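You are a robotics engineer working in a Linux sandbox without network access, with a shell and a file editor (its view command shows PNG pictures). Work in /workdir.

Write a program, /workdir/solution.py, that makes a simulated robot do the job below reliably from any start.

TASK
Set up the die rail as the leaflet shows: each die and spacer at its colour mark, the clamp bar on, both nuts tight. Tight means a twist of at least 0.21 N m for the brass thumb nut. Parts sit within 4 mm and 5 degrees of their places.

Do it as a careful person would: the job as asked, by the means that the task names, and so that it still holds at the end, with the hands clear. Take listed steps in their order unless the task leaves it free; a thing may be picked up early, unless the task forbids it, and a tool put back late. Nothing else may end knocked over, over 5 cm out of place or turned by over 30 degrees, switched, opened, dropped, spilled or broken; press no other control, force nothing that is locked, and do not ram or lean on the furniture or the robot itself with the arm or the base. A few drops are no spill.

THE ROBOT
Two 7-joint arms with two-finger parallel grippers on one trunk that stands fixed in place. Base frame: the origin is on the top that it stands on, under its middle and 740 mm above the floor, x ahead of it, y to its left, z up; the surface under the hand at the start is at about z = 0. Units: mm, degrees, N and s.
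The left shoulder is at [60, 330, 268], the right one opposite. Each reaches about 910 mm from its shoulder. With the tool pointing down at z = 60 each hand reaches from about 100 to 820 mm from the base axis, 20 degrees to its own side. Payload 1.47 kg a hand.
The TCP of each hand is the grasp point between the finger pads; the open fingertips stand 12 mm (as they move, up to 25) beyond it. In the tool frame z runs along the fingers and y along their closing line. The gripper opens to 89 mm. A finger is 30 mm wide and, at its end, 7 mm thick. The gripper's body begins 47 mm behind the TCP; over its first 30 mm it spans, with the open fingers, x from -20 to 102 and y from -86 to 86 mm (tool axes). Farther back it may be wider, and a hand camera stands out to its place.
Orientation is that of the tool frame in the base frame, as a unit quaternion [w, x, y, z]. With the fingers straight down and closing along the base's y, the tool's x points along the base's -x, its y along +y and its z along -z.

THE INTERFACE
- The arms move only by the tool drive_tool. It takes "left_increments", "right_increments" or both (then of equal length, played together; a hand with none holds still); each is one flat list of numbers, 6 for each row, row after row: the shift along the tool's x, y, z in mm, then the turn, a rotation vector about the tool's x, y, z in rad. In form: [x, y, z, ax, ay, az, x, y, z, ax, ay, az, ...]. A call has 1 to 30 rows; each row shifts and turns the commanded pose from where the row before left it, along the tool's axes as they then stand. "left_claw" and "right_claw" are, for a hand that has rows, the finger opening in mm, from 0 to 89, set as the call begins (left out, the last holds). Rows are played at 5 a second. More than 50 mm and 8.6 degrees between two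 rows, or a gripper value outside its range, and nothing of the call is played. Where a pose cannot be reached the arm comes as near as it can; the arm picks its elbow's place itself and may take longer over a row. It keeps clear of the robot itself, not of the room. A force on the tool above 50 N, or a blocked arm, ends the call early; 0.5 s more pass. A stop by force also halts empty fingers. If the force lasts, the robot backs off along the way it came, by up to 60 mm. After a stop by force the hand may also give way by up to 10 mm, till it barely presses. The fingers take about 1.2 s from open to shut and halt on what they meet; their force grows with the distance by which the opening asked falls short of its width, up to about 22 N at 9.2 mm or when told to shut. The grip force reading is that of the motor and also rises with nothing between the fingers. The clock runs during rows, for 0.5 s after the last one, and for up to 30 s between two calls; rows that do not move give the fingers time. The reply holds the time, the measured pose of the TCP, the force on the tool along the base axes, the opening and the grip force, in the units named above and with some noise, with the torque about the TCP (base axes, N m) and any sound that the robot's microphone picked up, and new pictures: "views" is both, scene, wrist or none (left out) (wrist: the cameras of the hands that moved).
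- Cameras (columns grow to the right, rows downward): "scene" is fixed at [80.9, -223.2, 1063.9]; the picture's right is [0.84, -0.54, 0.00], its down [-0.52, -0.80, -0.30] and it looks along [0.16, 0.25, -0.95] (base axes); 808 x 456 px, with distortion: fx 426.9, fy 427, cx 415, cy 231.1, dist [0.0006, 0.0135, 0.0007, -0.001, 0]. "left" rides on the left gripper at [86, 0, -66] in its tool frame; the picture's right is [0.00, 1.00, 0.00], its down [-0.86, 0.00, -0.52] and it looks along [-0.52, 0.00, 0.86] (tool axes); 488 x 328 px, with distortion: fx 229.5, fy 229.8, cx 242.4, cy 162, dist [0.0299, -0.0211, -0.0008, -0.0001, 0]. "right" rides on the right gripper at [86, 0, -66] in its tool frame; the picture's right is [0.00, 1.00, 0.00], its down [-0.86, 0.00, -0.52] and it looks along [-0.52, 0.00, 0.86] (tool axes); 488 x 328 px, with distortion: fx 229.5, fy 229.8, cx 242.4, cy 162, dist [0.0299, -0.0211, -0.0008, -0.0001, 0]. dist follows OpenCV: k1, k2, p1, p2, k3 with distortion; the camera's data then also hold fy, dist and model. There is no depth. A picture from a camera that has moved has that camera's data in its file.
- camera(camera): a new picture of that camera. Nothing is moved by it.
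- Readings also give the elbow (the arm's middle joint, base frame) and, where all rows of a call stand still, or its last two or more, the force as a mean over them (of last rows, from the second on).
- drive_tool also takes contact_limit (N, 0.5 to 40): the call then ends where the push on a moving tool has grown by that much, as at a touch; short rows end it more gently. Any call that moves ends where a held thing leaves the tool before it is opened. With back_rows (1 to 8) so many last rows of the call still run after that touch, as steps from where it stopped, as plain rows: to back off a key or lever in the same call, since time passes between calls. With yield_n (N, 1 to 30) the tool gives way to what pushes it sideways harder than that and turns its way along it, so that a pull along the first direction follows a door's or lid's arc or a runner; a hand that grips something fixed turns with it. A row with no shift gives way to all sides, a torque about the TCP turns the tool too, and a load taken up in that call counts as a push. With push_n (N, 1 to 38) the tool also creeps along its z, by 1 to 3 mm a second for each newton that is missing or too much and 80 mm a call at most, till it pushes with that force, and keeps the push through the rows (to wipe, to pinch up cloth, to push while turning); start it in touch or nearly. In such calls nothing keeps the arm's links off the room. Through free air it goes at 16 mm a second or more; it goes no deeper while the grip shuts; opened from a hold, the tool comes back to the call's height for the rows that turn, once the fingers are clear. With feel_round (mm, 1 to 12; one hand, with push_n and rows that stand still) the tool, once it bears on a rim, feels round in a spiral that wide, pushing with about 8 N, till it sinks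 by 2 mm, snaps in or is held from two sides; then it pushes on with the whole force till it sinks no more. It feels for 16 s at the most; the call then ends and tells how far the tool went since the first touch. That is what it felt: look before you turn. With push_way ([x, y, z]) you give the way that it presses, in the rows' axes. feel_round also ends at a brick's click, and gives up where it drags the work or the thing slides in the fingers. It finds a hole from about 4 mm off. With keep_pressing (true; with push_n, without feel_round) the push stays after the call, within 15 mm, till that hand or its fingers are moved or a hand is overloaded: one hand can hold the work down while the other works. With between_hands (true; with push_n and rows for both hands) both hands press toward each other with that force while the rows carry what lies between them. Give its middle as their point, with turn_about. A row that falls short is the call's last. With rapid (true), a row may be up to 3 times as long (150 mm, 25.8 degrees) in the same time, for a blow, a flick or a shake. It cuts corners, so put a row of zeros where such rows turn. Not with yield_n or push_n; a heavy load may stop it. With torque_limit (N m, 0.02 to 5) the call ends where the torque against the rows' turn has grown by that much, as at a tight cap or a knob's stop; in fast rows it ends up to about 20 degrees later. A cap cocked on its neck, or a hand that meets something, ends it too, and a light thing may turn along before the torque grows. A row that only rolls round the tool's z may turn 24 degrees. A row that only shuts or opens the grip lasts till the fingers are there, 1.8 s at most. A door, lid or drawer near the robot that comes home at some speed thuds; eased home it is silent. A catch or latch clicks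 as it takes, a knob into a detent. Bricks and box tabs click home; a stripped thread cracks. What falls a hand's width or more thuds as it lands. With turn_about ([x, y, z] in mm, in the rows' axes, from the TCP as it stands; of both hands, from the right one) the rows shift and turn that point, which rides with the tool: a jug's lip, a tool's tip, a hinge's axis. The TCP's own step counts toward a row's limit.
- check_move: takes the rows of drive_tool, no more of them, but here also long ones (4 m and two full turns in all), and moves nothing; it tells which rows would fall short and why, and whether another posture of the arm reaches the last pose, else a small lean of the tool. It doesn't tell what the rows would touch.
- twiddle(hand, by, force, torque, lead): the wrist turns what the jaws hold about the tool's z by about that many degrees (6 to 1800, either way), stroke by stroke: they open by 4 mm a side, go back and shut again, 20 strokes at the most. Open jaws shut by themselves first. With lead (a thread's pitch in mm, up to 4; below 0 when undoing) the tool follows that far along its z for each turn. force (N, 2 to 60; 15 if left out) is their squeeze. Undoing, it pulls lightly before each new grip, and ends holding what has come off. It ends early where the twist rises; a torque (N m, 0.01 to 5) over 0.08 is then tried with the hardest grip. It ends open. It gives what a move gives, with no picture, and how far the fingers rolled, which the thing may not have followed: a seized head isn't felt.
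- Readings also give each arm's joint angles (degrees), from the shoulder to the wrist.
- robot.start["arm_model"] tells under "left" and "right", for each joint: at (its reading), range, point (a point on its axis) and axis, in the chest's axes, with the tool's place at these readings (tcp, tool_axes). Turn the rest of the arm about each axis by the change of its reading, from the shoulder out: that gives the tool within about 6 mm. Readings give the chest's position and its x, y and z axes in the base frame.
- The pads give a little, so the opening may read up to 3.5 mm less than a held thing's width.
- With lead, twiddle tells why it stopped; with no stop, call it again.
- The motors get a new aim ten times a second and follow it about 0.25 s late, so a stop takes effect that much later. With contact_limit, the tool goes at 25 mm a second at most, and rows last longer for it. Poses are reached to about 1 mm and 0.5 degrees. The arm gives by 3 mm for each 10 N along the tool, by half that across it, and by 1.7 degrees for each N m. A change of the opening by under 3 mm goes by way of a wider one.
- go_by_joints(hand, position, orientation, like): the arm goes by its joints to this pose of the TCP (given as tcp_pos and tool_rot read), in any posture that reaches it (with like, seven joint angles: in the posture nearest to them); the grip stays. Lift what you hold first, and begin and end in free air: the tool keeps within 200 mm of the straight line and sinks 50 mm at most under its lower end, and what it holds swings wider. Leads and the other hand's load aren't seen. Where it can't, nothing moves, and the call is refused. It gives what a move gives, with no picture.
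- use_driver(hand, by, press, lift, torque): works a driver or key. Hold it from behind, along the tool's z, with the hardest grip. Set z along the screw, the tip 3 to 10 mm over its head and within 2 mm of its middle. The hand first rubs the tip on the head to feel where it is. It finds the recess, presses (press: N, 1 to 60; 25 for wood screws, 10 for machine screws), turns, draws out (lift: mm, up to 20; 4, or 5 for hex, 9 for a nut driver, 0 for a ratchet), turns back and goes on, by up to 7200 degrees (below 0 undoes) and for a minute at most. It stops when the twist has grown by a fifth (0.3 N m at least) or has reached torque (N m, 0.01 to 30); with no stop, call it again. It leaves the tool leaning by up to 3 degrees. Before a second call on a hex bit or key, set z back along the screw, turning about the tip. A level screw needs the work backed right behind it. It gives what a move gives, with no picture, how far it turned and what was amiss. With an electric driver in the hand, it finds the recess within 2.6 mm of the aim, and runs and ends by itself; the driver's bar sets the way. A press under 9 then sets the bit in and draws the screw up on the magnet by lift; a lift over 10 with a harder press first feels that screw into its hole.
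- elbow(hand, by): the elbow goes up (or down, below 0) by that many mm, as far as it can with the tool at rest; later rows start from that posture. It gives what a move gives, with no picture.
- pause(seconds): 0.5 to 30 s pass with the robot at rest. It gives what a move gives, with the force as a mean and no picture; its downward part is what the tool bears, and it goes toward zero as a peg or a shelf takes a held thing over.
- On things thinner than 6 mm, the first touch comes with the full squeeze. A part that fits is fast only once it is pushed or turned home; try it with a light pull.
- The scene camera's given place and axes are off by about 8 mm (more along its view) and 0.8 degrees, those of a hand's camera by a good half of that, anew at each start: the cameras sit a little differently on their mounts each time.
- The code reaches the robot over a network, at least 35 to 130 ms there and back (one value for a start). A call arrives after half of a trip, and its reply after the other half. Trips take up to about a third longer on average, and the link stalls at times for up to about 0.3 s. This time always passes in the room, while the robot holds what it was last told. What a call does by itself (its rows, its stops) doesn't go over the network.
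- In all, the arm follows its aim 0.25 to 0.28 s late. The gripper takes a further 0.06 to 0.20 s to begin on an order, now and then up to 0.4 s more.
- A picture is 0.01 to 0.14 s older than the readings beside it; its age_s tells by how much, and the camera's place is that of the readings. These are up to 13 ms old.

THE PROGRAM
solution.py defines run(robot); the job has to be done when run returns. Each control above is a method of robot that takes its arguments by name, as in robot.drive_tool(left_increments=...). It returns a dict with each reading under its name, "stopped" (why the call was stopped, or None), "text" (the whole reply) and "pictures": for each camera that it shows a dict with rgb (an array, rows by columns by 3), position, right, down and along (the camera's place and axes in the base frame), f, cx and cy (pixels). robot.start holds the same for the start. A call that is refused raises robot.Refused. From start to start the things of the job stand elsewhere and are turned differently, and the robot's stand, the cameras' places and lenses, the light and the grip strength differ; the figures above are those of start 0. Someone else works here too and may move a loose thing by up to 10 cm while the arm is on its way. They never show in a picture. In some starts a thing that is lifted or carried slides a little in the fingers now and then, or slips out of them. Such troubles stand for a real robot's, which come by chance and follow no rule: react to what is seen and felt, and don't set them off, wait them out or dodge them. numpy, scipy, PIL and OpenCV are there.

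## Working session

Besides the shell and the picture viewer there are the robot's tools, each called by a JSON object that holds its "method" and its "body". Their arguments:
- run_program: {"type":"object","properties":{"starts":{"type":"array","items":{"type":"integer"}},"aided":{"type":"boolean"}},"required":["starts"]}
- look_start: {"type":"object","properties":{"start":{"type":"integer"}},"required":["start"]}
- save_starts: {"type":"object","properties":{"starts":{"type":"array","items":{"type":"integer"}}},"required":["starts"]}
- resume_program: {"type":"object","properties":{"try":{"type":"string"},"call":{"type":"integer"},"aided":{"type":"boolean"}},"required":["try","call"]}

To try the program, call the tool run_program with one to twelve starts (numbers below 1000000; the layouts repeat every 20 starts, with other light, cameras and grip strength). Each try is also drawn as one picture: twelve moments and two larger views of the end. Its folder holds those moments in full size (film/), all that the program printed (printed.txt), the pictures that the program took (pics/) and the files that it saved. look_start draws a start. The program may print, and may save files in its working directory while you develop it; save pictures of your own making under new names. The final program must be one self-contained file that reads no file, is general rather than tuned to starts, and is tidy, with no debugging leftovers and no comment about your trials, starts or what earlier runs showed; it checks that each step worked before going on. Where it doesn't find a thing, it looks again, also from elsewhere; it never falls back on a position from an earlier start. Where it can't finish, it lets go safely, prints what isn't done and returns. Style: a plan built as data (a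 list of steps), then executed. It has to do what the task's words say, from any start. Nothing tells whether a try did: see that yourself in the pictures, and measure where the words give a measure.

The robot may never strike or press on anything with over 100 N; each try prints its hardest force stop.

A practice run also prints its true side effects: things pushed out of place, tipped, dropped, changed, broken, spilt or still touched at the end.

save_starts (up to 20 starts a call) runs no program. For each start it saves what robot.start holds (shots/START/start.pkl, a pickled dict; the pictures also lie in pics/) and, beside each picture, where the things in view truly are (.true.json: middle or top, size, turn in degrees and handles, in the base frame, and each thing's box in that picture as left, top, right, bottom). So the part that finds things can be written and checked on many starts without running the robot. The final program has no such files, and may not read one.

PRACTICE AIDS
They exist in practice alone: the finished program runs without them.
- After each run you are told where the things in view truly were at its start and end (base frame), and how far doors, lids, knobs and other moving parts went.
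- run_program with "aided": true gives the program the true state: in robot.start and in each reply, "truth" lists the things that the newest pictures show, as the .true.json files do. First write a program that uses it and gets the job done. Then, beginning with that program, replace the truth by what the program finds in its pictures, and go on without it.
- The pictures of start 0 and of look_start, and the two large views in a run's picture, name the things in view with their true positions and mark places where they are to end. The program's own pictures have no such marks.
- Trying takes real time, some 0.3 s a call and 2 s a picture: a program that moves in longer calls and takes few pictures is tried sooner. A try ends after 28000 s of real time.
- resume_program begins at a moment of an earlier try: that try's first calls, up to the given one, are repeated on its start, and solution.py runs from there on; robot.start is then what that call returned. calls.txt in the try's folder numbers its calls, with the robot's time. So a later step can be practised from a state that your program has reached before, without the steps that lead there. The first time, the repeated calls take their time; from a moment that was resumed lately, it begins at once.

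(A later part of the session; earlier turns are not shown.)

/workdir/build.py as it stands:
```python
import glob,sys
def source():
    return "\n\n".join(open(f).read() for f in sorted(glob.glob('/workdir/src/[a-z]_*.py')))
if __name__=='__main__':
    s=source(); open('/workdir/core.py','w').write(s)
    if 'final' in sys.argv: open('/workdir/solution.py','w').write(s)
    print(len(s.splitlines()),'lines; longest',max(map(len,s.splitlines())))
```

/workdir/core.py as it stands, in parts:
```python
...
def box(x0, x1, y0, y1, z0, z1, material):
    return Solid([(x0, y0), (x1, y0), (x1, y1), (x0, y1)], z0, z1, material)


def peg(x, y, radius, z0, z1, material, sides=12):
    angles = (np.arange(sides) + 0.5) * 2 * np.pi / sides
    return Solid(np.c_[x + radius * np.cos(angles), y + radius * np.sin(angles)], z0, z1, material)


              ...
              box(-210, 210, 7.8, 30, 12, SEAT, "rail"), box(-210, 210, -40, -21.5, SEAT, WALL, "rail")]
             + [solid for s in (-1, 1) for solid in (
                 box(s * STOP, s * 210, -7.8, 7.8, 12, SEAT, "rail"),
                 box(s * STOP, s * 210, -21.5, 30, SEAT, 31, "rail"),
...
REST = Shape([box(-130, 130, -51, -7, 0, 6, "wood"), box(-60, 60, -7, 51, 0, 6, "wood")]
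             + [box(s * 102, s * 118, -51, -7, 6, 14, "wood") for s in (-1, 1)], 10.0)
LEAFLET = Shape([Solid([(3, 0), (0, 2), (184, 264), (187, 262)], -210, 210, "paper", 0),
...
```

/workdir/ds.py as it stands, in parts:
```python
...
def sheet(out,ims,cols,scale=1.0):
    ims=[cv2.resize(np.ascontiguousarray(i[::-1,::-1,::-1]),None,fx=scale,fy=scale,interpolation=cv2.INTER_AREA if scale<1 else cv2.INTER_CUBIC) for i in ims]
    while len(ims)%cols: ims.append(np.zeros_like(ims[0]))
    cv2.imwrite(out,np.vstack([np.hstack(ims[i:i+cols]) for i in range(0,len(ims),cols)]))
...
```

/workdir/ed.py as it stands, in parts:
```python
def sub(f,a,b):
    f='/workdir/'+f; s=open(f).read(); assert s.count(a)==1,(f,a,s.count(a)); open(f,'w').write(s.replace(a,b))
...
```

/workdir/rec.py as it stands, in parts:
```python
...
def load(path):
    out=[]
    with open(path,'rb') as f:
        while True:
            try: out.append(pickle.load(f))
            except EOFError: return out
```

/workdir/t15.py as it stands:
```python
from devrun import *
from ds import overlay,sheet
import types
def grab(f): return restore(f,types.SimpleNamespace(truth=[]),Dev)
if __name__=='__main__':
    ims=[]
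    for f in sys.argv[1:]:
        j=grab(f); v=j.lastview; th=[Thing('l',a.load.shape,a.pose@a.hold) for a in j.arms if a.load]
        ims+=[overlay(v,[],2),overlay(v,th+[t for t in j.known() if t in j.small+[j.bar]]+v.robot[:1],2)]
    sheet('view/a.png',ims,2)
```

{"method": "run_program", "body": {"starts": [58,41,42,44]}}

```text
start 58: the program ran to its end; ended at 1442 s after 673 calls; force stops 0; side effects: none; picture: runs/036_start58/film.png
truly, at the start (base frame, mm): green-marked die middle [213.0, 271.0, 26.0], turned 157.0 degrees; gap spacer middle [333.0, 335.0, 20.0], turned -46.0 degrees; purple-marked die middle [420.0, 425.0, 36.0], turned -80.0 degrees; white-marked die middle [474.0, 326.0, 26.0], turned 83.0 degrees; blue-marked die middle [176.0, -101.0, 26.0], turned 48.0 degrees; gap spacer middle [392.0, -147.0, 20.0], turned 99.0 degrees; red-marked die middle [487.0, -143.0, 18.0], turned -173.0 degrees; clamp bar middle [410.0, 90.0, 36.0], turned -90.0 degrees; brass thumb nut middle [464.0, 34.0, 17.0], turned -140.0 degrees; brass thumb nut middle [471.0, -74.0, 11.0], turned -135.0 degrees; die block middle [383.0, 419.0, 10.0], turned -80.0 degrees; leaflet middle [623.0, 133.0, 133.0], turned -91.0 degrees; die block middle [400.0, -233.0, 10.0], turned -97.0 degrees; bar rest middle [439.0, 90.0, 8.0], turned -90.0 degrees
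truly, at the end (base frame, mm): green-marked die middle [325.0, 59.0, 40.0], turned 90.0 degrees; gap spacer middle [325.0, 141.0, 34.0], turned -90.0 degrees; purple-marked die middle [325.0, -41.0, 40.0], turned -90.0 degrees; white-marked die middle [325.0, 169.0, 40.0], turned 90.0 degrees; yellow-marked die middle [325.0, -5.0, 40.0], turned 90.0 degrees; blue-marked die middle [325.0, 211.0, 40.0], turned 90.0 degrees; gap spacer middle [325.0, 26.0, 34.0], turned 89.0 degrees; red-marked die middle [325.0, 101.0, 40.0], turned 90.0 degrees; clamp bar middle [300.0, 89.0, 54.0], turned -90.0 degrees; brass thumb nut middle [299.0, 277.0, 50.0], turned -127.0 degrees; brass thumb nut middle [299.0, -97.0, 50.0], turned -157.0 degrees; die block middle [381.0, 418.0, 10.0], turned -80.0 degrees
seat part 5, the green die: the green die is 5.1 mm off its mark
seat part 5, the green die: no longer in its place: green die
The die rail is set up.

start 41: the program ran to its end; ended at 1159 s after 459 calls; force stops 0; side effects: none; picture: runs/036_start41/film.png
truly, at the start (base frame, mm): green-marked die middle [294.0, 284.0, 24.0], turned -168.0 degrees; gap spacer middle [341.0, 450.0, 20.0], turned -7.0 degrees; purple-marked die middle [405.0, 466.0, 26.0], turned -42.0 degrees; white-marked die middle [481.0, 226.0, 26.0], turned -44.0 degrees; yellow-marked die middle [220.0, -199.0, 26.0], turned 102.0 degrees; blue-marked die middle [347.0, -265.0, 36.0], turned -90.0 degrees; gap spacer middle [419.0, -365.0, 20.0], turned -7.0 degrees; red-marked die middle [579.0, -243.0, 26.0], turned 65.0 degrees; clamp bar middle [392.0, 80.0, 35.0], turned -82.0 degrees; brass thumb nut middle [473.0, 167.0, 11.0], turned 154.0 degrees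; brass thumb nut middle [477.0, 23.0, 17.0], turned -33.0 degrees; die block middle [385.0, 346.0, 10.0], turned -90.0 degrees; die block middle [385.0, -265.0, 10.0], turned -90.0 degrees; bar rest middle [435.0, 55.0, 8.0], turned -90.0 degrees; leaflet middle [622.0, 42.0, 133.0], turned -91.0 degrees
truly, at the end (base frame, mm): green-marked die middle [325.0, 9.0, 40.0], turned 90.0 degrees; gap spacer middle [325.0, 91.0, 34.0], turned -90.0 degrees; purple-marked die middle [325.0, -91.0, 40.0], turned -90.0 degrees; white-marked die middle [325.0, 119.0, 40.0], turned -90.0 degrees; yellow-marked die middle [325.0, -54.0, 40.0], turned 90.0 degrees; blue-marked die middle [325.0, 161.0, 40.0], turned -90.0 degrees; gap spacer middle [325.0, -24.0, 34.0], turned 90.0 degrees; red-marked die middle [325.0, 51.0, 40.0], turned 90.0 degrees; clamp bar middle [299.0, 40.0, 54.0], turned -90.0 degrees; brass thumb nut middle [299.0, 227.0, 50.0], turned 147.0 degrees; brass thumb nut middle [299.0, -147.0, 50.0], turned -86.0 degrees; die block middle [385.0, 346.0, 10.0], turned -90.0 degrees
The die rail is set up.

start 42: the program ran to its end; ended at 1087 s after 440 calls; force stops 0; side effects: none; picture: runs/036_start42/film.png
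truly, at the start (base frame, mm): green-marked die middle [335.0, 514.0, 26.0], turned -12.0 degrees; gap spacer middle [407.0, 486.0, 20.0], turned -121.0 degrees; purple-marked die middle [372.0, 384.0, 36.0], turned -90.0 degrees; white-marked die middle [547.0, 452.0, 26.0], turned 88.0 degrees; yellow-marked die middle [161.0, -196.0, 26.0], turned -168.0 degrees; blue-marked die middle [389.0, -330.0, 26.0], turned -58.0 degrees; gap spacer middle [415.0, -220.0, 30.0], turned -88.0 degrees; red-marked die middle [592.0, -222.0, 26.0], turned 149.0 degrees; clamp bar middle [419.0, 114.0, 36.0], turned -93.0 degrees; brass thumb nut middle [478.0, 147.0, 17.0], turned -93.0 degrees; brass thumb nut middle [489.0, 64.0, 17.0], turned 37.0 degrees; die block middle [334.0, 384.0, 10.0], turned -90.0 degrees; leaflet middle [623.0, 57.0, 133.0], turned -91.0 degrees; bar rest middle [448.0, 113.0, 8.0], turned -93.0 degrees; die block middle [378.0, -222.0, 10.0], turned -88.0 degrees
truly, at the end (base frame, mm): green-marked die middle [325.0, 59.0, 40.0], turned -90.0 degrees; gap spacer middle [325.0, 141.0, 34.0], turned 90.0 degrees; purple-marked die middle [325.0, -40.0, 40.0], turned -90.0 degrees; white-marked die middle [325.0, 169.0, 40.0], turned 90.0 degrees; yellow-marked die middle [325.0, -4.0, 40.0], turned -90.0 degrees; blue-marked die middle [325.0, 211.0, 40.0], turned 90.0 degrees; gap spacer middle [325.0, 26.0, 34.0], turned -90.0 degrees; red-marked die middle [325.0, 101.0, 40.0], turned -90.0 degrees; clamp bar middle [299.0, 89.0, 54.0], turned -90.0 degrees; brass thumb nut middle [300.0, 277.0, 50.0], turned -95.0 degrees; brass thumb nut middle [372.0, 622.0, 17.0], turned 37.0 degrees; bar rest middle [326.0, 654.0, 8.0], turned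 -75.0 degrees; die block middle [334.0, 384.0, 10.0], turned -90.0 degrees
screw the second nut tight: the thumb nut did not find the stud
screw the second nut tight: the thumb nut met something on its way down
screw the second nut tight: the thumb nut met something on its way down
screw the second nut tight: the thumb nut met something on its way down
screw the second nut tight: the thumb nut met something on its way down
screw the second nut tight: the thumb nut met something on its way down
screw the second nut tight: the thumb nut met something on its way down
screw the second nut tight: the thumb nut met something on its way down
Not done: screw the second nut tight; bring the hands clear

start 44: the program ran to its end; ended at 1286 s after 571 calls; force stops 0; side effects: none; picture: runs/036_start44/film.png
truly, at the start (base frame, mm): green-marked die middle [153.0, 168.0, 26.0], turned 138.0 degrees; gap spacer middle [331.0, 302.0, 20.0], turned -115.0 degrees; purple-marked die middle [374.0, 126.0, 25.0], turned 4.0 degrees; white-marked die middle [545.0, 251.0, 13.0], turned -3.0 degrees; yellow-marked die middle [163.0, -260.0, 26.0], turned -35.0 degrees; blue-marked die middle [258.0, -345.0, 26.0], turned 0.0 degrees; gap spacer middle [469.0, -330.0, 19.0], turned -157.0 degrees; red-marked die middle [520.0, -347.0, 18.0], turned 172.0 degrees; clamp bar middle [410.0, -110.0, 36.0], turned -90.0 degrees; brass thumb nut middle [497.0, 13.0, 11.0], turned 89.0 degrees; brass thumb nut middle [487.0, -165.0, 17.0], turned 150.0 degrees; die block middle [386.0, 184.0, 10.0], turned -86.0 degrees; bar rest middle [439.0, -110.0, 8.0], turned -90.0 degrees; die block middle [380.0, -432.0, 10.0], turned -93.0 degrees; leaflet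 middle [633.0, -107.0, 133.0], turned -91.0 degrees
truly, at the end (base frame, mm): green-marked die middle [325.0, -141.0, 40.0], turned 90.0 degrees; gap spacer middle [325.0, -174.0, 34.0], turned -90.0 degrees; purple-marked die middle [325.0, -241.0, 40.0], turned -91.0 degrees; white-marked die middle [325.0, -31.0, 40.0], turned -90.0 degrees; yellow-marked die middle [325.0, -204.0, 40.0], turned -90.0 degrees; blue-marked die middle [325.0, 11.0, 40.0], turned 90.0 degrees; gap spacer middle [325.0, -59.0, 34.0], turned -90.0 degrees; red-marked die middle [325.0, -99.0, 40.0], turned -90.0 degrees; clamp bar middle [298.0, -111.0, 54.0], turned -90.0 degrees; brass thumb nut middle [299.0, 77.0, 50.0], turned 72.0 degrees; brass thumb nut middle [299.0, -297.0, 50.0], turned 124.0 degrees; die block middle [380.0, -432.0, 10.0], turned -93.0 degrees
The die rail is set up.
```

View /workdir/runs/036_start42/film.png

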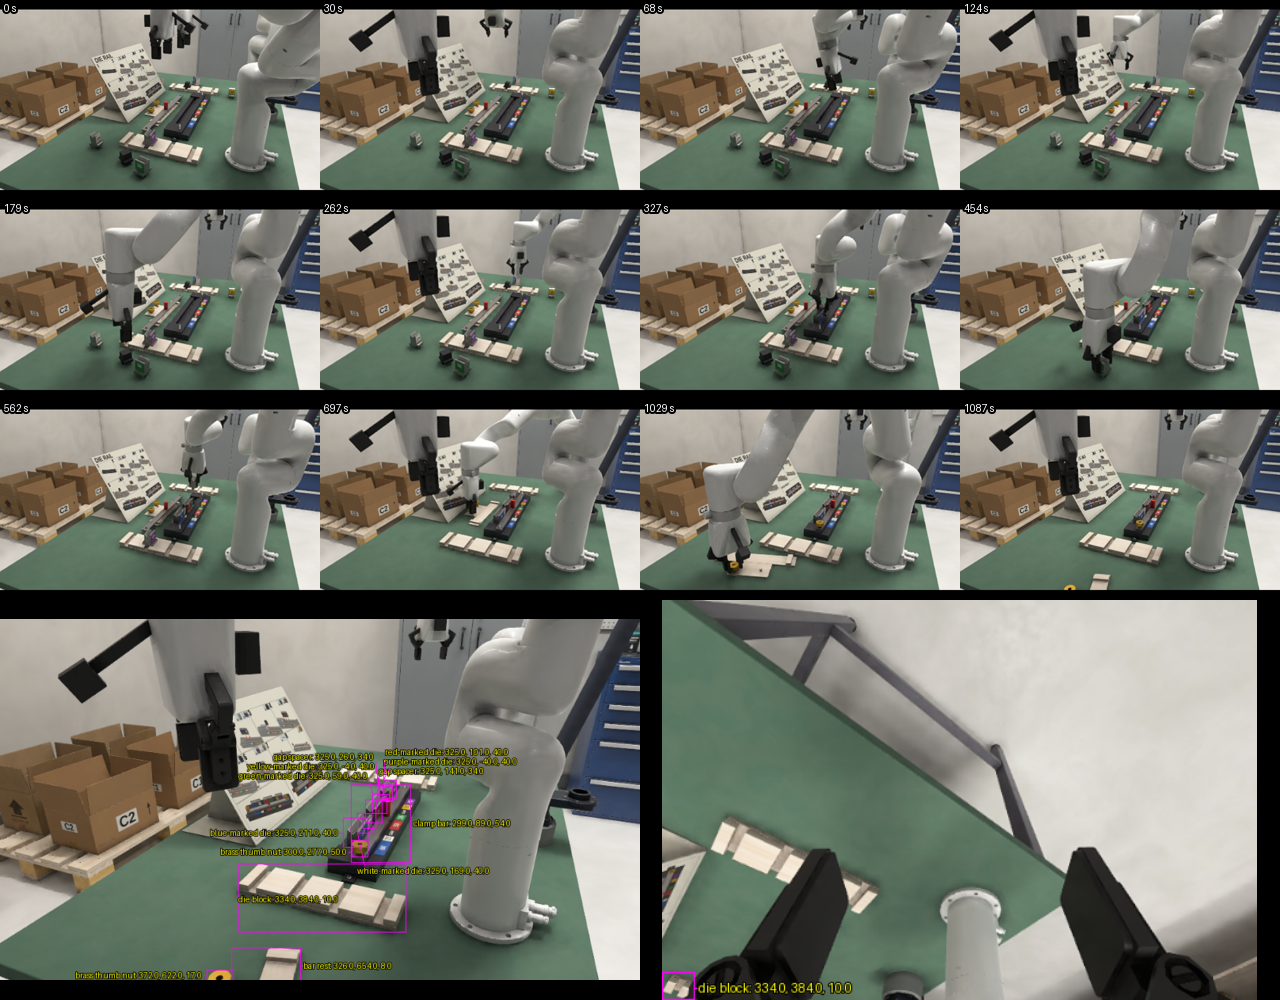

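```bash
cd /workdir; ls runs/036_start42 runs/036_start42/pics | head -30; tail -n 110 runs/036_start42/calls.txt | cut -c1-220; cat t33.py; cat replay.py
```

```text
runs/036_start42:
calls.txt
film
film.png
pics
printed.txt
solution.py

runs/036_start42/pics:
000_left.json
000_left.png
000_right.json
000_right.png
000_scene.json
000_scene.png
004_left.json
004_left.png
006_left.json
006_left.png
009_left.json
009_left.png
011_left.json
011_left.png
015_right.json
015_right.png
018_right.json
018_right.png
020_right.json
020_right.png
023_right.json
331 683.1 s check_move
332 683.2 s check_move
333 683.5 s check_move
334 683.5 s check_move
335 683.6 s check_move
336 683.7 s check_move
337 683.7 s check_move
338 683.8 s check_move
339 684.0 s check_move
340 684.1 s check_move
341 684.1 s check_move
342 684.3 s check_move
343 684.3 s check_move
344 684.3 s check_move
345 684.5 s check_move
346 684.6 s check_move
347 684.6 s check_move
348 684.8 s check_move
349 684.8 s check_move
350 684.9 s check_move
351 688.2 s go_by_joints
352 690.1 s go_by_joints
353 692.7 s drive_tool
354 693.4 s drive_tool
355 697.2 s drive_tool
356 699.4 s drive_tool
357 701.5 s drive_tool
358 703.5 s drive_tool
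359 704.2 s drive_tool
360 705.8 s go_by_joints
361 706.6 s drive_tool
362 709.7 s drive_tool
363 721.7 s drive_tool
364 773.4 s twiddle
365 825.5 s twiddle
366 878.0 s twiddle
367 892.2 s twiddle
368 893.8 s drive_tool
369 896.7 s drive_tool
370 897.9 s drive_tool
371 898.6 s drive_tool
372 900.4 s go_by_joints
373 903.2 s go_by_joints
374 909.0 s go_by_joints
375 910.9 s drive_tool
376 911.7 s drive_tool
377 915.4 s drive_tool
378 917.6 s drive_tool
379 919.7 s drive_tool
380 921.7 s drive_tool
381 922.5 s drive_tool
382 924.8 s go_by_joints
383 926.4 s drive_tool
384 928.8 s drive_tool
385 946.6 s drive_tool
386 947.3 s drive_tool
387 950.1 s drive_tool
388 953.7 s go_by_joints
389 954.9 s go_by_joints
390 956.4 s drive_tool
391 960.8 s drive_tool
392 962.9 s drive_tool
393 963.7 s drive_tool
394 969.3 s drive_tool
395 971.6 s go_by_joints
396 972.4 s drive_tool
397 976.7 s drive_tool
398 979.1 s drive_tool
399 979.9 s drive_tool
400 985.4 s drive_tool
401 987.5 s go_by_joints
402 988.2 s drive_tool
403 992.6 s drive_tool
404 995.2 s drive_tool
405 996.0 s drive_tool
406 1001.6 s drive_tool
407 1003.8 s go_by_joints
408 1004.5 s drive_tool
409 1008.9 s drive_tool
410 1011.5 s drive_tool
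411 1012.2 s drive_tool
412 1017.8 s drive_tool
413 1020.3 s go_by_joints
414 1021.9 s drive_tool
415 1026.2 s drive_tool
416 1028.6 s drive_tool
417 1029.4 s drive_tool
418 1034.9 s drive_tool
419 1036.9 s go_by_joints
420 1037.6 s drive_tool
421 1042.0 s drive_tool
422 1044.5 s drive_tool
423 1045.3 s drive_tool
424 1050.8 s drive_tool
425 1052.9 s go_by_joints
426 1053.7 s drive_tool
427 1058.0 s drive_tool
428 1060.2 s drive_tool
429 1061.0 s drive_tool
430 1066.5 s drive_tool
431 1069.5 s go_by_joints
432 1070.2 s drive_tool
433 1074.6 s drive_tool
434 1077.1 s drive_tool
435 1077.9 s drive_tool
436 1079.1 s drive_tool
437 1081.2 s drive_tool
438 1084.2 s drive_tool
439 1085.9 s drive_tool
440 1087.3 s go_by_joints
"""pictures taken by calls: t33.py RUN n1 n2 ..."""
import sys,re,rec,numpy as np
from ds import sheet
def pics(run):
    calls=[c for c in rec.load(run+'/rec.pkl')[1:] if not isinstance(c[2],str)]
    nums=[int(l.split()[0]) for l in open(run+'/log.txt') if re.match(r'  \d+ t\d',l)]
    return dict(zip(nums,calls))
if __name__=='__main__':
    P=pics(sys.argv[1]); ims=[list(P[int(n)][2]['pictures'].values())[0]['rgb'] for n in sys.argv[2:]]
    sheet('view/a.png',[np.uint8(255*(np.array(i)/255.)**.8) for i in ims],2,1.7)
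from t15 import *
from t33 import pics
def view_at(job,P,n):
    r=P[n][2]; side=list(r['pictures'])[0]
    for a in job.arms: a.reading=r
    arm=job.arms[side=='right']; arm.picture=lambda:r['pictures'][side]
    v=View(arm,job.other(arm)); del arm.picture; return v
def all_views(job,P,a,b): return [view_at(job,P,n) for n in P if a<=n<=b and P[n][1].get('views')=='wrist']
def truth_at(P,n,name):
    for k in sorted(P,reverse=True):
        if k<=n:
            t=[t for t in P[k][2].get('truth') or [] if t['name'].startswith(name)]
            if t: return t
def plain(f): return restore(f,None,Job)
```

```bash
cd /workdir; ls runs/036_start42/pics | grep png | tail -32; python3 - <<'E'
from ds import sheet
import numpy as np, glob
from PIL import Image
ims=[np.array(Image.open(glob.glob('runs/036_start42/pics/%03d_*.png'%n)[0]).convert('RGB')) for n in (354,359,376,381,383,386)]
sheet('view/a.png',[np.uint8(255*(i/255.)**.8) for i in ims],2,1.6)
E
```

```text
295_left.png
300_left.png
302_left.png
310_left.png
315_left.png
320_left.png
322_left.png
330_left.png
395_right.png
401_right.png
403_right.png
416_right.png
421_left.png
426_left.png
429_left.png
432_left.png
436_left.png
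439_left.png
442_left.png
446_left.png
449_left.png
452_left.png
455_left.png
458_left.png
461_left.png
465_left.png
468_left.png
471_left.png
474_left.png
477_left.png
480_left.png
483_left.pngTraceback (most recent call last):
  File "<stdin>", line 4, in <module>
IndexError: list index out of range
```

View /workdir/view/a.png

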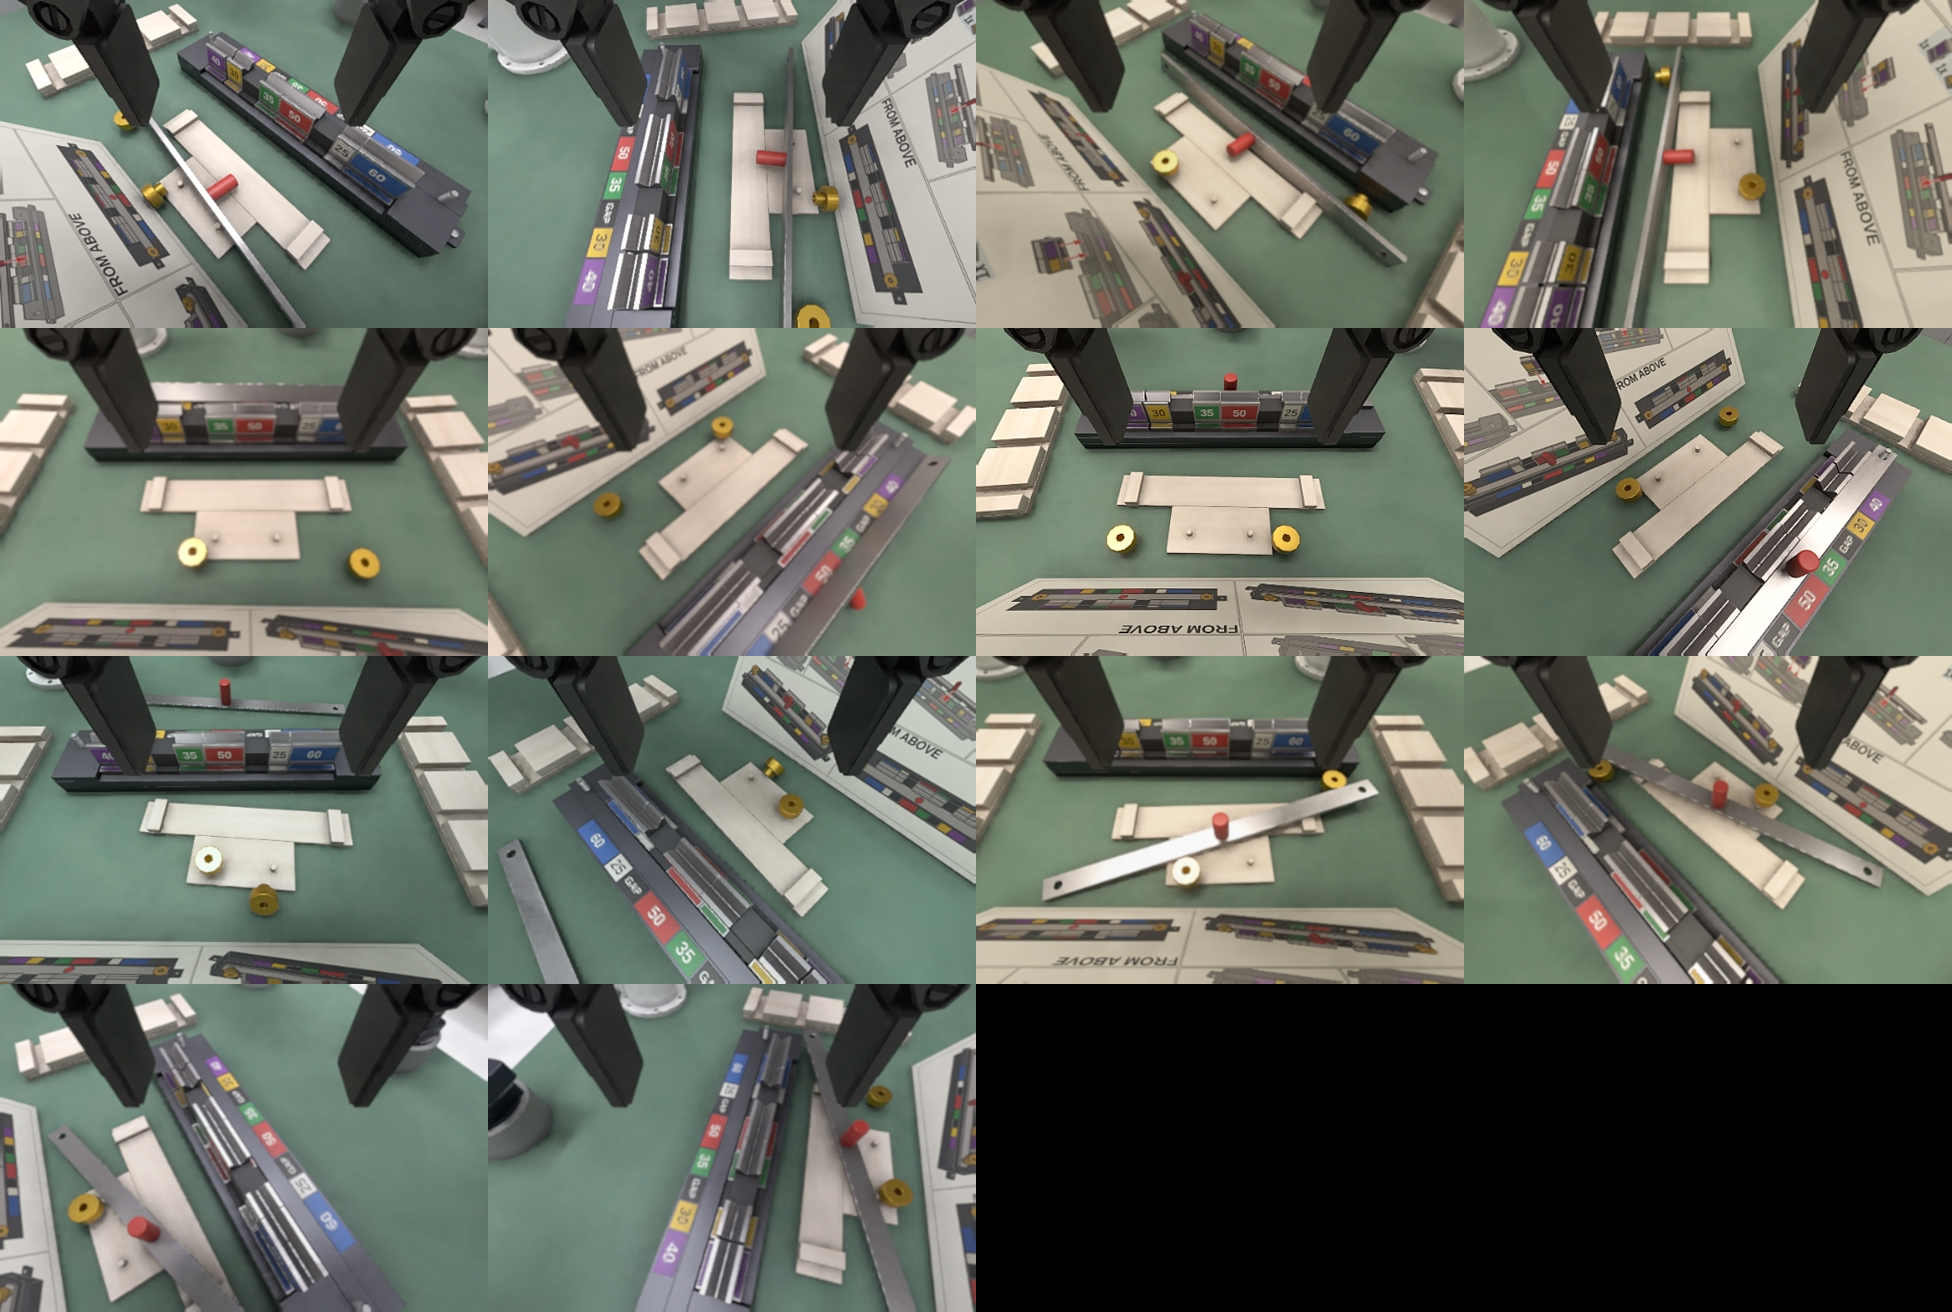

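```bash
cd /workdir; python3 - <<'E'
from ds import sheet
import numpy as np, glob
from PIL import Image
ims=[np.array(Image.open(glob.glob('runs/036_start42/pics/%03d_*.png'%n)[0]).convert('RGB')) for n in (395,401,421,426,429,432)]
sheet('view/a.png',[np.uint8(255*(i/255.)**.8) for i in ims],2,1.6)
E
```

```text
(no output)
```

View /workdir/view/a.png

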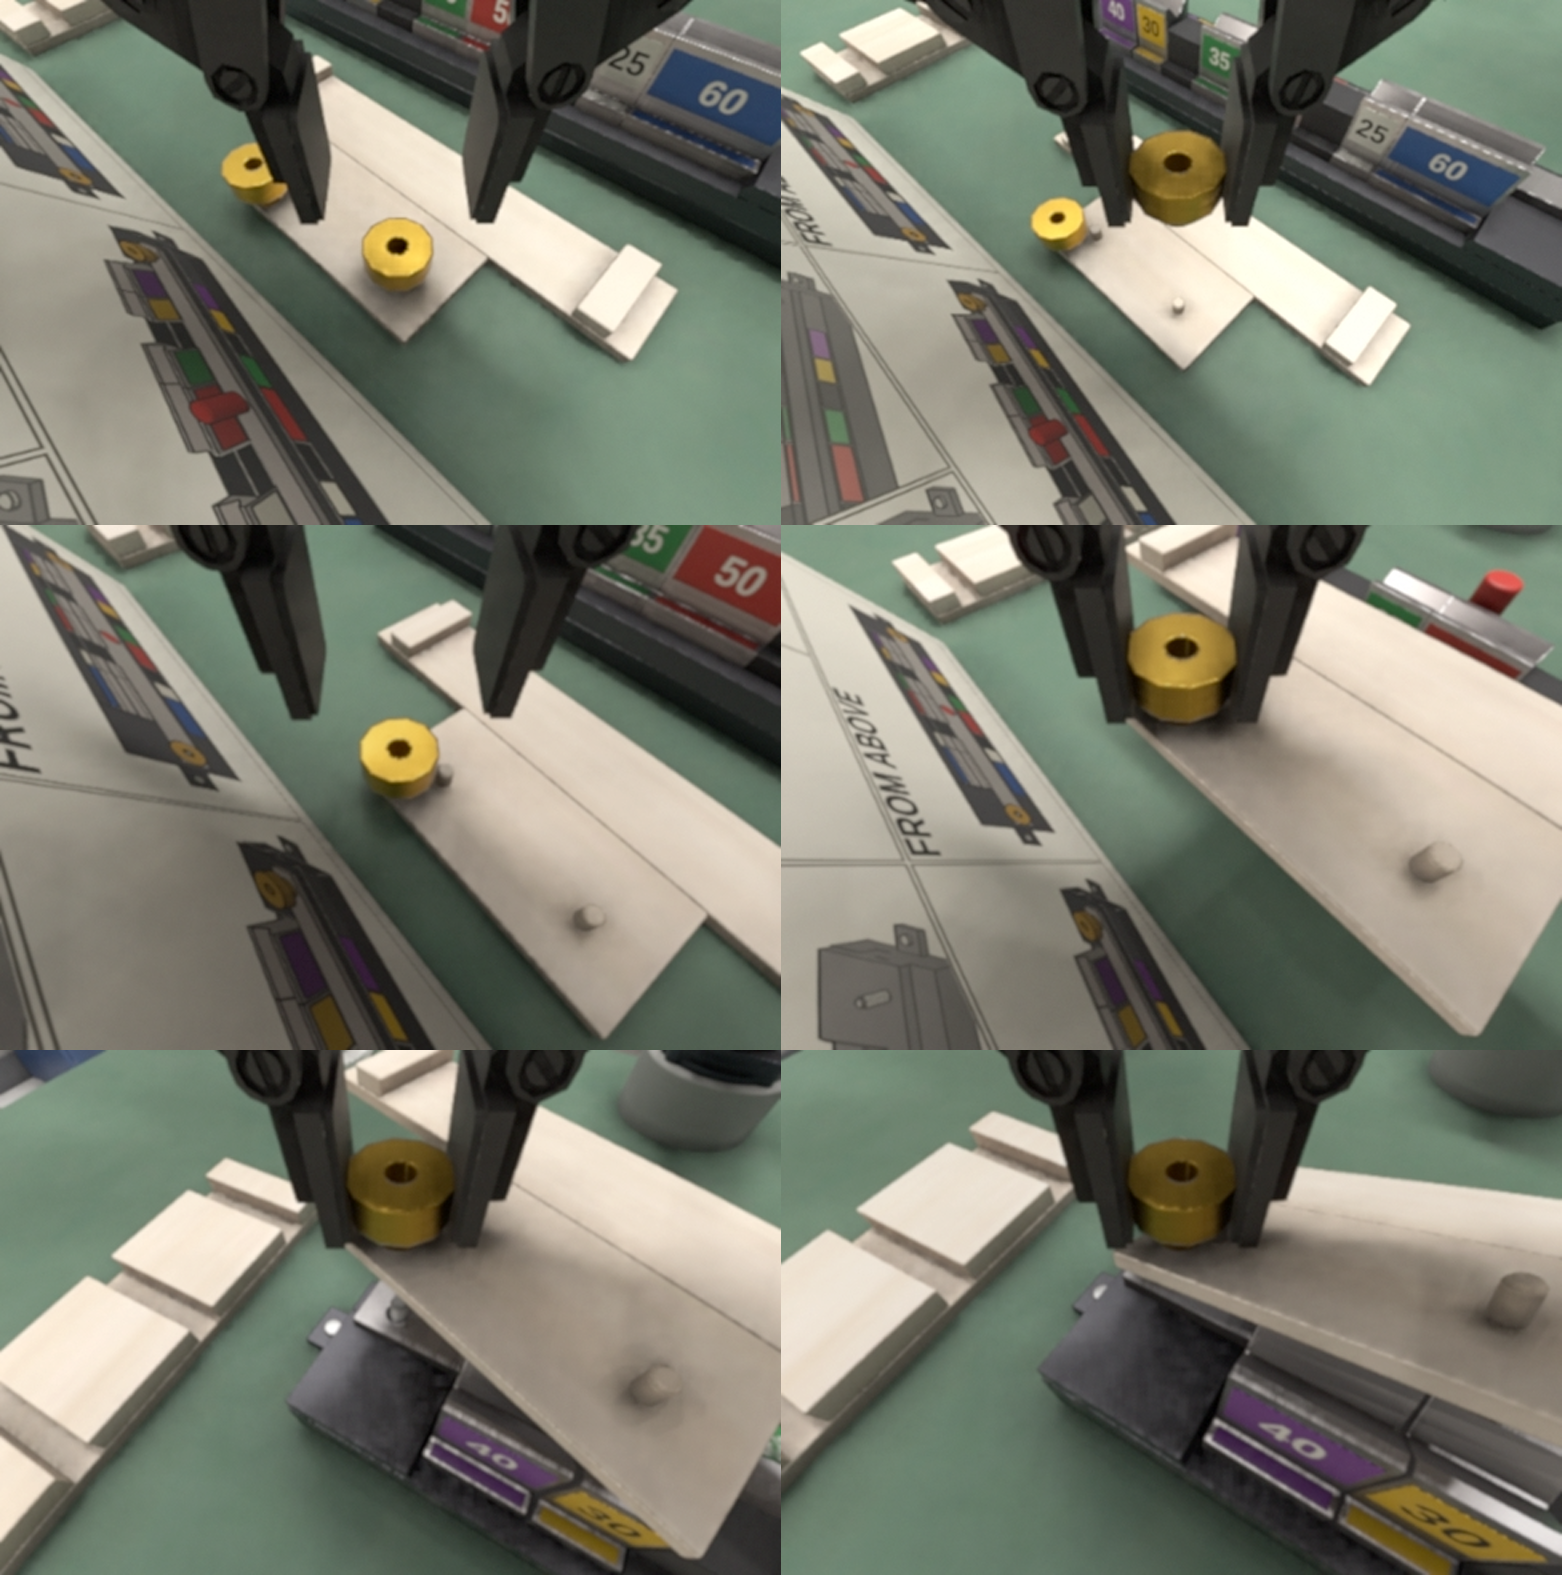

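```bash
cd /workdir; cat t15.py | head -40; ls runs/034_start0 | head -50; python3 - <<'E'
import json,glob,numpy as np
for s in range(20):
    T={}
    for f in glob.glob(f'shots/{s}/pics/*.true.json'):
        d=json.load(open(f))
        d=d if isinstance(d,list) else d.get('things',d)
        for t in d: T[(t['name'],tuple(np.round(t['centre'])))]=t
    r=[t for t in T.values() if t['name']=='bar rest']
    if not r: continue
    r=r[0]; a=np.radians(r['yaw']); R=np.array([[np.cos(a),np.sin(a)],[-np.sin(a),np.cos(a)]])
    print(s,r['size'] if 'size' in r else '',[(np.round(R@(np.array(t['centre'])-r['centre'])[:2],1).tolist(),t['centre'][2]) for t in T.values() if 'nut' in t['name']])
E
```

```text
from devrun import *
from ds import overlay,sheet
import types
def grab(f): return restore(f,types.SimpleNamespace(truth=[]),Dev)
if __name__=='__main__':
    ims=[]
    for f in sys.argv[1:]:
        j=grab(f); v=j.lastview; th=[Thing('l',a.load.shape,a.pose@a.hold) for a in j.arms if a.load]
        ims+=[overlay(v,[],2),overlay(v,th+[t for t in j.known() if t in j.small+[j.bar]]+v.robot[:1],2)]
    sheet('view/a.png',ims,2)
calls.txt
ck10_406.pkl
ck11_429.pkl
ck12_452.pkl
ck13_454.pkl
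ck1_78.pkl
ck2_148.pkl
ck3_170.pkl
ck4_234.pkl
ck5_256.pkl
ck6_303.pkl
ck7_324.pkl
ck8_345.pkl
ck9_363.pkl
film
film.png
hand_136_x.pkl
hand_138_x.pkl
hand_158_x.pkl
hand_160_x.pkl
hand_222_x.pkl
hand_224_x.pkl
hand_243_x.pkl
hand_246_x.pkl
hand_291_x.pkl
hand_293_x.pkl
hand_312_x.pkl
hand_314_x.pkl
hand_333_x.pkl
hand_335_x.pkl
hand_354_x.pkl
hand_356_x.pkl
hand_397_x.pkl
hand_399_x.pkl
hand_417_x.pkl
hand_419_x.pkl
hand_440_x.pkl
hand_442_x.pkl
log.txt
meas_148.pkl
meas_170.pkl
meas_234.pkl
meas_256.pkl
meas_303.pkl
meas_324.pkl
meas_345.pkl
meas_363.pkl
meas_406.pkl
meas_429.pkl
meas_452.pkl
0 [260.0, 102.0, 16.0] [([-73.3, 35.5], 11.0), ([107.6, 40.8], 11.0)]
1 [260.0, 102.0, 16.0] [([-112.0, 38.0], 11.0), ([32.0, 42.0], 17.0)]
2 [260.0, 102.0, 16.0] [([-35.5, 28.2], 17.0), ([46.8, 43.5], 17.0)]
3 [260.0, 102.0, 16.0] [([-171.4, 29.1], 11.0), ([35.1, 28.5], 17.0)]
4 [260.0, 102.0, 16.0] [([-123.0, 58.0], 11.0), ([55.0, 48.0], 17.0)]
5 [260.0, 102.0, 16.0] [([-125.7, 36.8], 11.0), ([79.6, 23.4], 11.0)]
6 [260.0, 102.0, 16.0] [([52.7, 19.2], 17.0), ([107.3, 36.3], 11.0)]
7 [260.0, 102.0, 16.0] [([-112.1, 37.2], 11.0), ([-48.8, 14.5], 17.0)]
8 [260.0, 102.0, 16.0] [([25.1, 49.4], 17.0), ([177.6, 27.1], 11.0)]
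9 [260.0, 102.0, 16.0] [([-35.5, 29.4], 17.0), ([87.6, 24.5], 11.0)]
10 [260.0, 102.0, 16.0] [([-133.5, 26.7], 11.0), ([35.5, 29.6], 17.0)]
11 [260.0, 102.0, 16.0] [([-35.0, 29.0], 17.0), ([29.0, 47.0], 17.0)]
12 [260.0, 102.0, 16.0] [([-153.7, -75.7], 11.0), ([35.5, 41.8], 17.0)]
13 [260.0, 102.0, 16.0] [([-26.3, 59.9], 12.0), ([34.6, 29.1], 17.0)]
14 [260.0, 102.0, 16.0] [([8.4, 40.7], 17.0), ([135.1, 30.3], 11.0)]
15 [260.0, 102.0, 16.0] [([-198.1, 63.0], 11.0), ([35.1, 28.6], 17.0)]
16 [260.0, 102.0, 16.0] [([-104.8, 50.3], 11.0), ([-43.3, 67.8], 12.0)]
17 [260.0, 102.0, 16.0] [([-54.9, 64.0], 12.0), ([88.7, 37.5], 11.0)]
18 [260.0, 102.0, 16.0] [([56.0, 25.0], 17.0), ([164.0, 32.0], 11.0)]
19 [260.0, 102.0, 16.0] [([-14.0, 46.0], 17.0), ([111.0, 24.0], 11.0)]
```

```bash
cd /workdir; cat ed.py; cat > e1.py <<'E'
from ed import *
sub(A,'''             + [box(s * 102, s * 118, -51, -7, 6, 14, "wood") for s in (-1, 1)], 10.0)''','''             + [solid for s in (-1, 1) for solid in (
                 box(s * 102, s * 118, -51, -7, 6, 14, "wood"), peg(s * 35, 29, 3.5, 6, 16, "wood", 8))], 10.0)''')
E
python3 e1.py; python3 build.py; cat t36.py; grep -n "" runs/036_start58/calls.txt | awk 'NR>330 && NR<480' | awk '{print $1,$2,$4}' | sed 's/^[0-9]*://' | tr '\n' ';' | sed 's/drive_tool/d/g;s/go_by_joints/G/g;s/check_move/c/g'; echo; ls runs/036_start58/pics | grep png | tr '\n' ' '
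```

```text
def sub(f,a,b):
    f='/workdir/'+f; s=open(f).read(); assert s.count(a)==1,(f,a,s.count(a)); open(f,'w').write(s.replace(a,b))
def between(f,a,b,new):
    f='/workdir/'+f; s=open(f).read(); assert s.count(a)==1,(f,a,s.count(a)); i=s.index(a); j=s.index(b,i+len(a)) if b else len(s); open(f,'w').write(s[:i]+new+s[j:])
A,B,C,D,E,F,G,H,I=['src/%s.py'%n for n in 'a_shapes b_arms c_motion d_views e_match f_scene g_grips h_hands i_job'.split()]
1809 lines; longest 120
from replay import *
CASES=[('runs/035_start38',0),('runs/035_start32',2),('runs/035_start24',0),('runs/035_start20',0),('runs/035_start33',0),('runs/035_start32',0),('runs/035_start21',2)]
def case(run,k):
    fs=sorted(glob.glob(run+'/fail9_*'),key=lambda f:int(f.split('_')[-1][:-4])); f=fs[k]; n=int(f.split('_')[-1][:-4])
    P=pics(run); job=plain(f)
    for a in job.arms: a.load=None
    job.bar.pose=None
    ns=[m for m in P if m>n and P[m][1].get('views')=='wrist'][:2]
    return job,[view_at(job,P,m) for m in ns],truth_at(P,ns[-1],'clamp')[0]
if __name__=='__main__':
    ims=[]
    for c in CASES:
        job,views,t=case(*c); print(c,t); ims+=[overlay(v,[],1) for v in views]
    sheet('view/a.png',ims,4)
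331 697.0 d;332 699.1 G;333 699.8 d;334 703.4 G;335 704.2 d;336 711.0 G;337 715.0 G;338 717.2 G;339 719.7 d;340 720.5 d;341 724.3 d;342 726.7 d;343 728.9 d;344 730.8 d;345 731.6 d;346 732.6 G;347 733.4 d;348 735.3 d;349 738.2 d;350 742.7 d;351 743.9 d;352 745.8 d;353 747.1 d;354 749.1 d;355 752.0 d;356 753.2 d;357 754.1 d;358 756.5 G;359 759.6 G;360 764.1 G;361 765.9 d;362 766.7 d;363 770.2 d;364 772.4 d;365 774.5 d;366 776.7 d;367 777.4 d;368 779.2 G;369 779.9 d;370 781.7 d;371 784.7 d;372 789.2 d;373 790.4 d;374 792.4 d;375 793.3 d;376 795.7 d;377 798.6 d;378 800.3 d;379 801.1 d;380 803.5 G;381 806.3 G;382 812.0 c;383 814.0 c;384 815.0 c;385 815.1 c;386 815.1 c;387 815.2 c;388 815.2 c;389 815.3 c;390 816.0 c;391 816.0 c;392 816.1 c;393 816.6 c;394 816.6 c;395 816.7 c;396 816.7 c;397 816.8 c;398 816.8 c;399 817.6 c;400 817.6 c;401 817.7 c;402 817.7 c;403 817.8 c;404 817.8 c;405 818.7 c;406 818.8 c;407 818.8 c;408 819.3 c;409 819.4 c;410 819.4 c;411 819.5 c;412 819.5 c;413 819.6 c;414 820.9 c;415 820.9 c;416 821.0 c;417 821.0 c;418 821.1 c;419 821.1 c;420 821.8 c;421 821.9 c;422 821.9 c;423 822.0 c;424 822.0 c;425 822.0 c;426 822.6 c;427 822.7 c;428 822.8 c;429 822.8 c;430 822.9 c;431 822.9 c;432 823.5 c;433 823.5 c;434 823.6 c;435 823.6 c;436 823.7 c;437 823.7 c;438 825.0 c;439 825.9 c;440 826.0 c;441 826.0 c;442 826.0 c;443 826.1 c;444 826.1 c;445 826.6 c;446 826.6 c;447 826.7 c;448 826.8 c;449 826.8 c;450 826.8 c;451 827.6 c;452 827.7 c;453 827.7 c;454 827.8 c;455 827.8 c;456 827.9 c;457 828.3 c;458 828.3 c;459 828.4 c;460 828.4 c;461 828.5 c;462 828.5 c;463 831.1 G;464 832.6 G;465 835.0 d;466 835.7 d;467 839.3 d;468 841.4 d;469 843.8 d;470 846.7 d;471 847.5 d;472 849.1 G;473 849.8 d;474 854.2 d;475 857.8 d;476 859.8 d;477 862.7 d;478 864.1 d;479 865.5 G;
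000_left.png 000_right.png 000_scene.png 004_left.png 006_left.png 009_left.png 011_left.png 015_right.png 018_right.png 020_right.png 023_right.png 025_right.png 028_right.png 031_right.png 036_left.png 039_left.png 042_left.png 047_right.png 050_right.png 053_right.png 055_right.png 059_left.png 061_left.png 064_left.png 066_left.png 070_right.png 072_right.png 076_left.png 078_left.png 083_right.png 087_right.png 091_left.png 094_left.png 097_left.png 099_left.png 103_right.png 105_right.png 107_right.png 110_right.png 114_left.png 117_left.png 119_left.png 121_left.png 125_right.png 127_right.png 129_right.png 131_right.png 135_left.png 137_left.png 191_left.png 197_left.png 199_left.png 210_left.png 214_left.png 220_left.png 222_left.png 233_left.png 237_left.png 243_left.png 245_left.png 256_left.png 261_left.png 267_left.png 270_left.png 280_right.png 282_right.png 286_right.png 292_right.png 294_right.png 305_right.png 316_left.png 321_left.png 325_left.png 334_right.png 336_right.png 341_right.png 346_right.png 348_right.png 359_right.png 364_left.png 369_left.png 371_left.png 373_left.png 376_left.png 381_right.png 386_right.png 388_right.png 399_right.png 404_right.png 409_right.png 411_right.png 422_right.png 510_right.png 515_right.png 517_right.png 524_right.png 527_right.png 557_left.png 562_left.png 564_left.png 575_left.png 580_left.png 585_left.png 587_left.png 595_left.png 601_right.png 606_right.png 608_right.png 616_right.png 682_right.png 687_right.png 689_right.png 701_right.png 706_right.png 711_right.png 713_right.png 725_right.png 
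```

```bash
cd /workdir; python3 - <<'E'
from ds import sheet
import numpy as np, glob
from PIL import Image
ims=[np.array(Image.open(glob.glob('runs/036_start58/pics/%03d_*.png'%n)[0]).convert('RGB')) for n in (346,348,359,364,369,371,373,376,381,386,388,399)]
sheet('view/a.png',[np.uint8(255*(i/255.)**.8) for i in ims],3,1.3)
E
```

```text
(no output)
```

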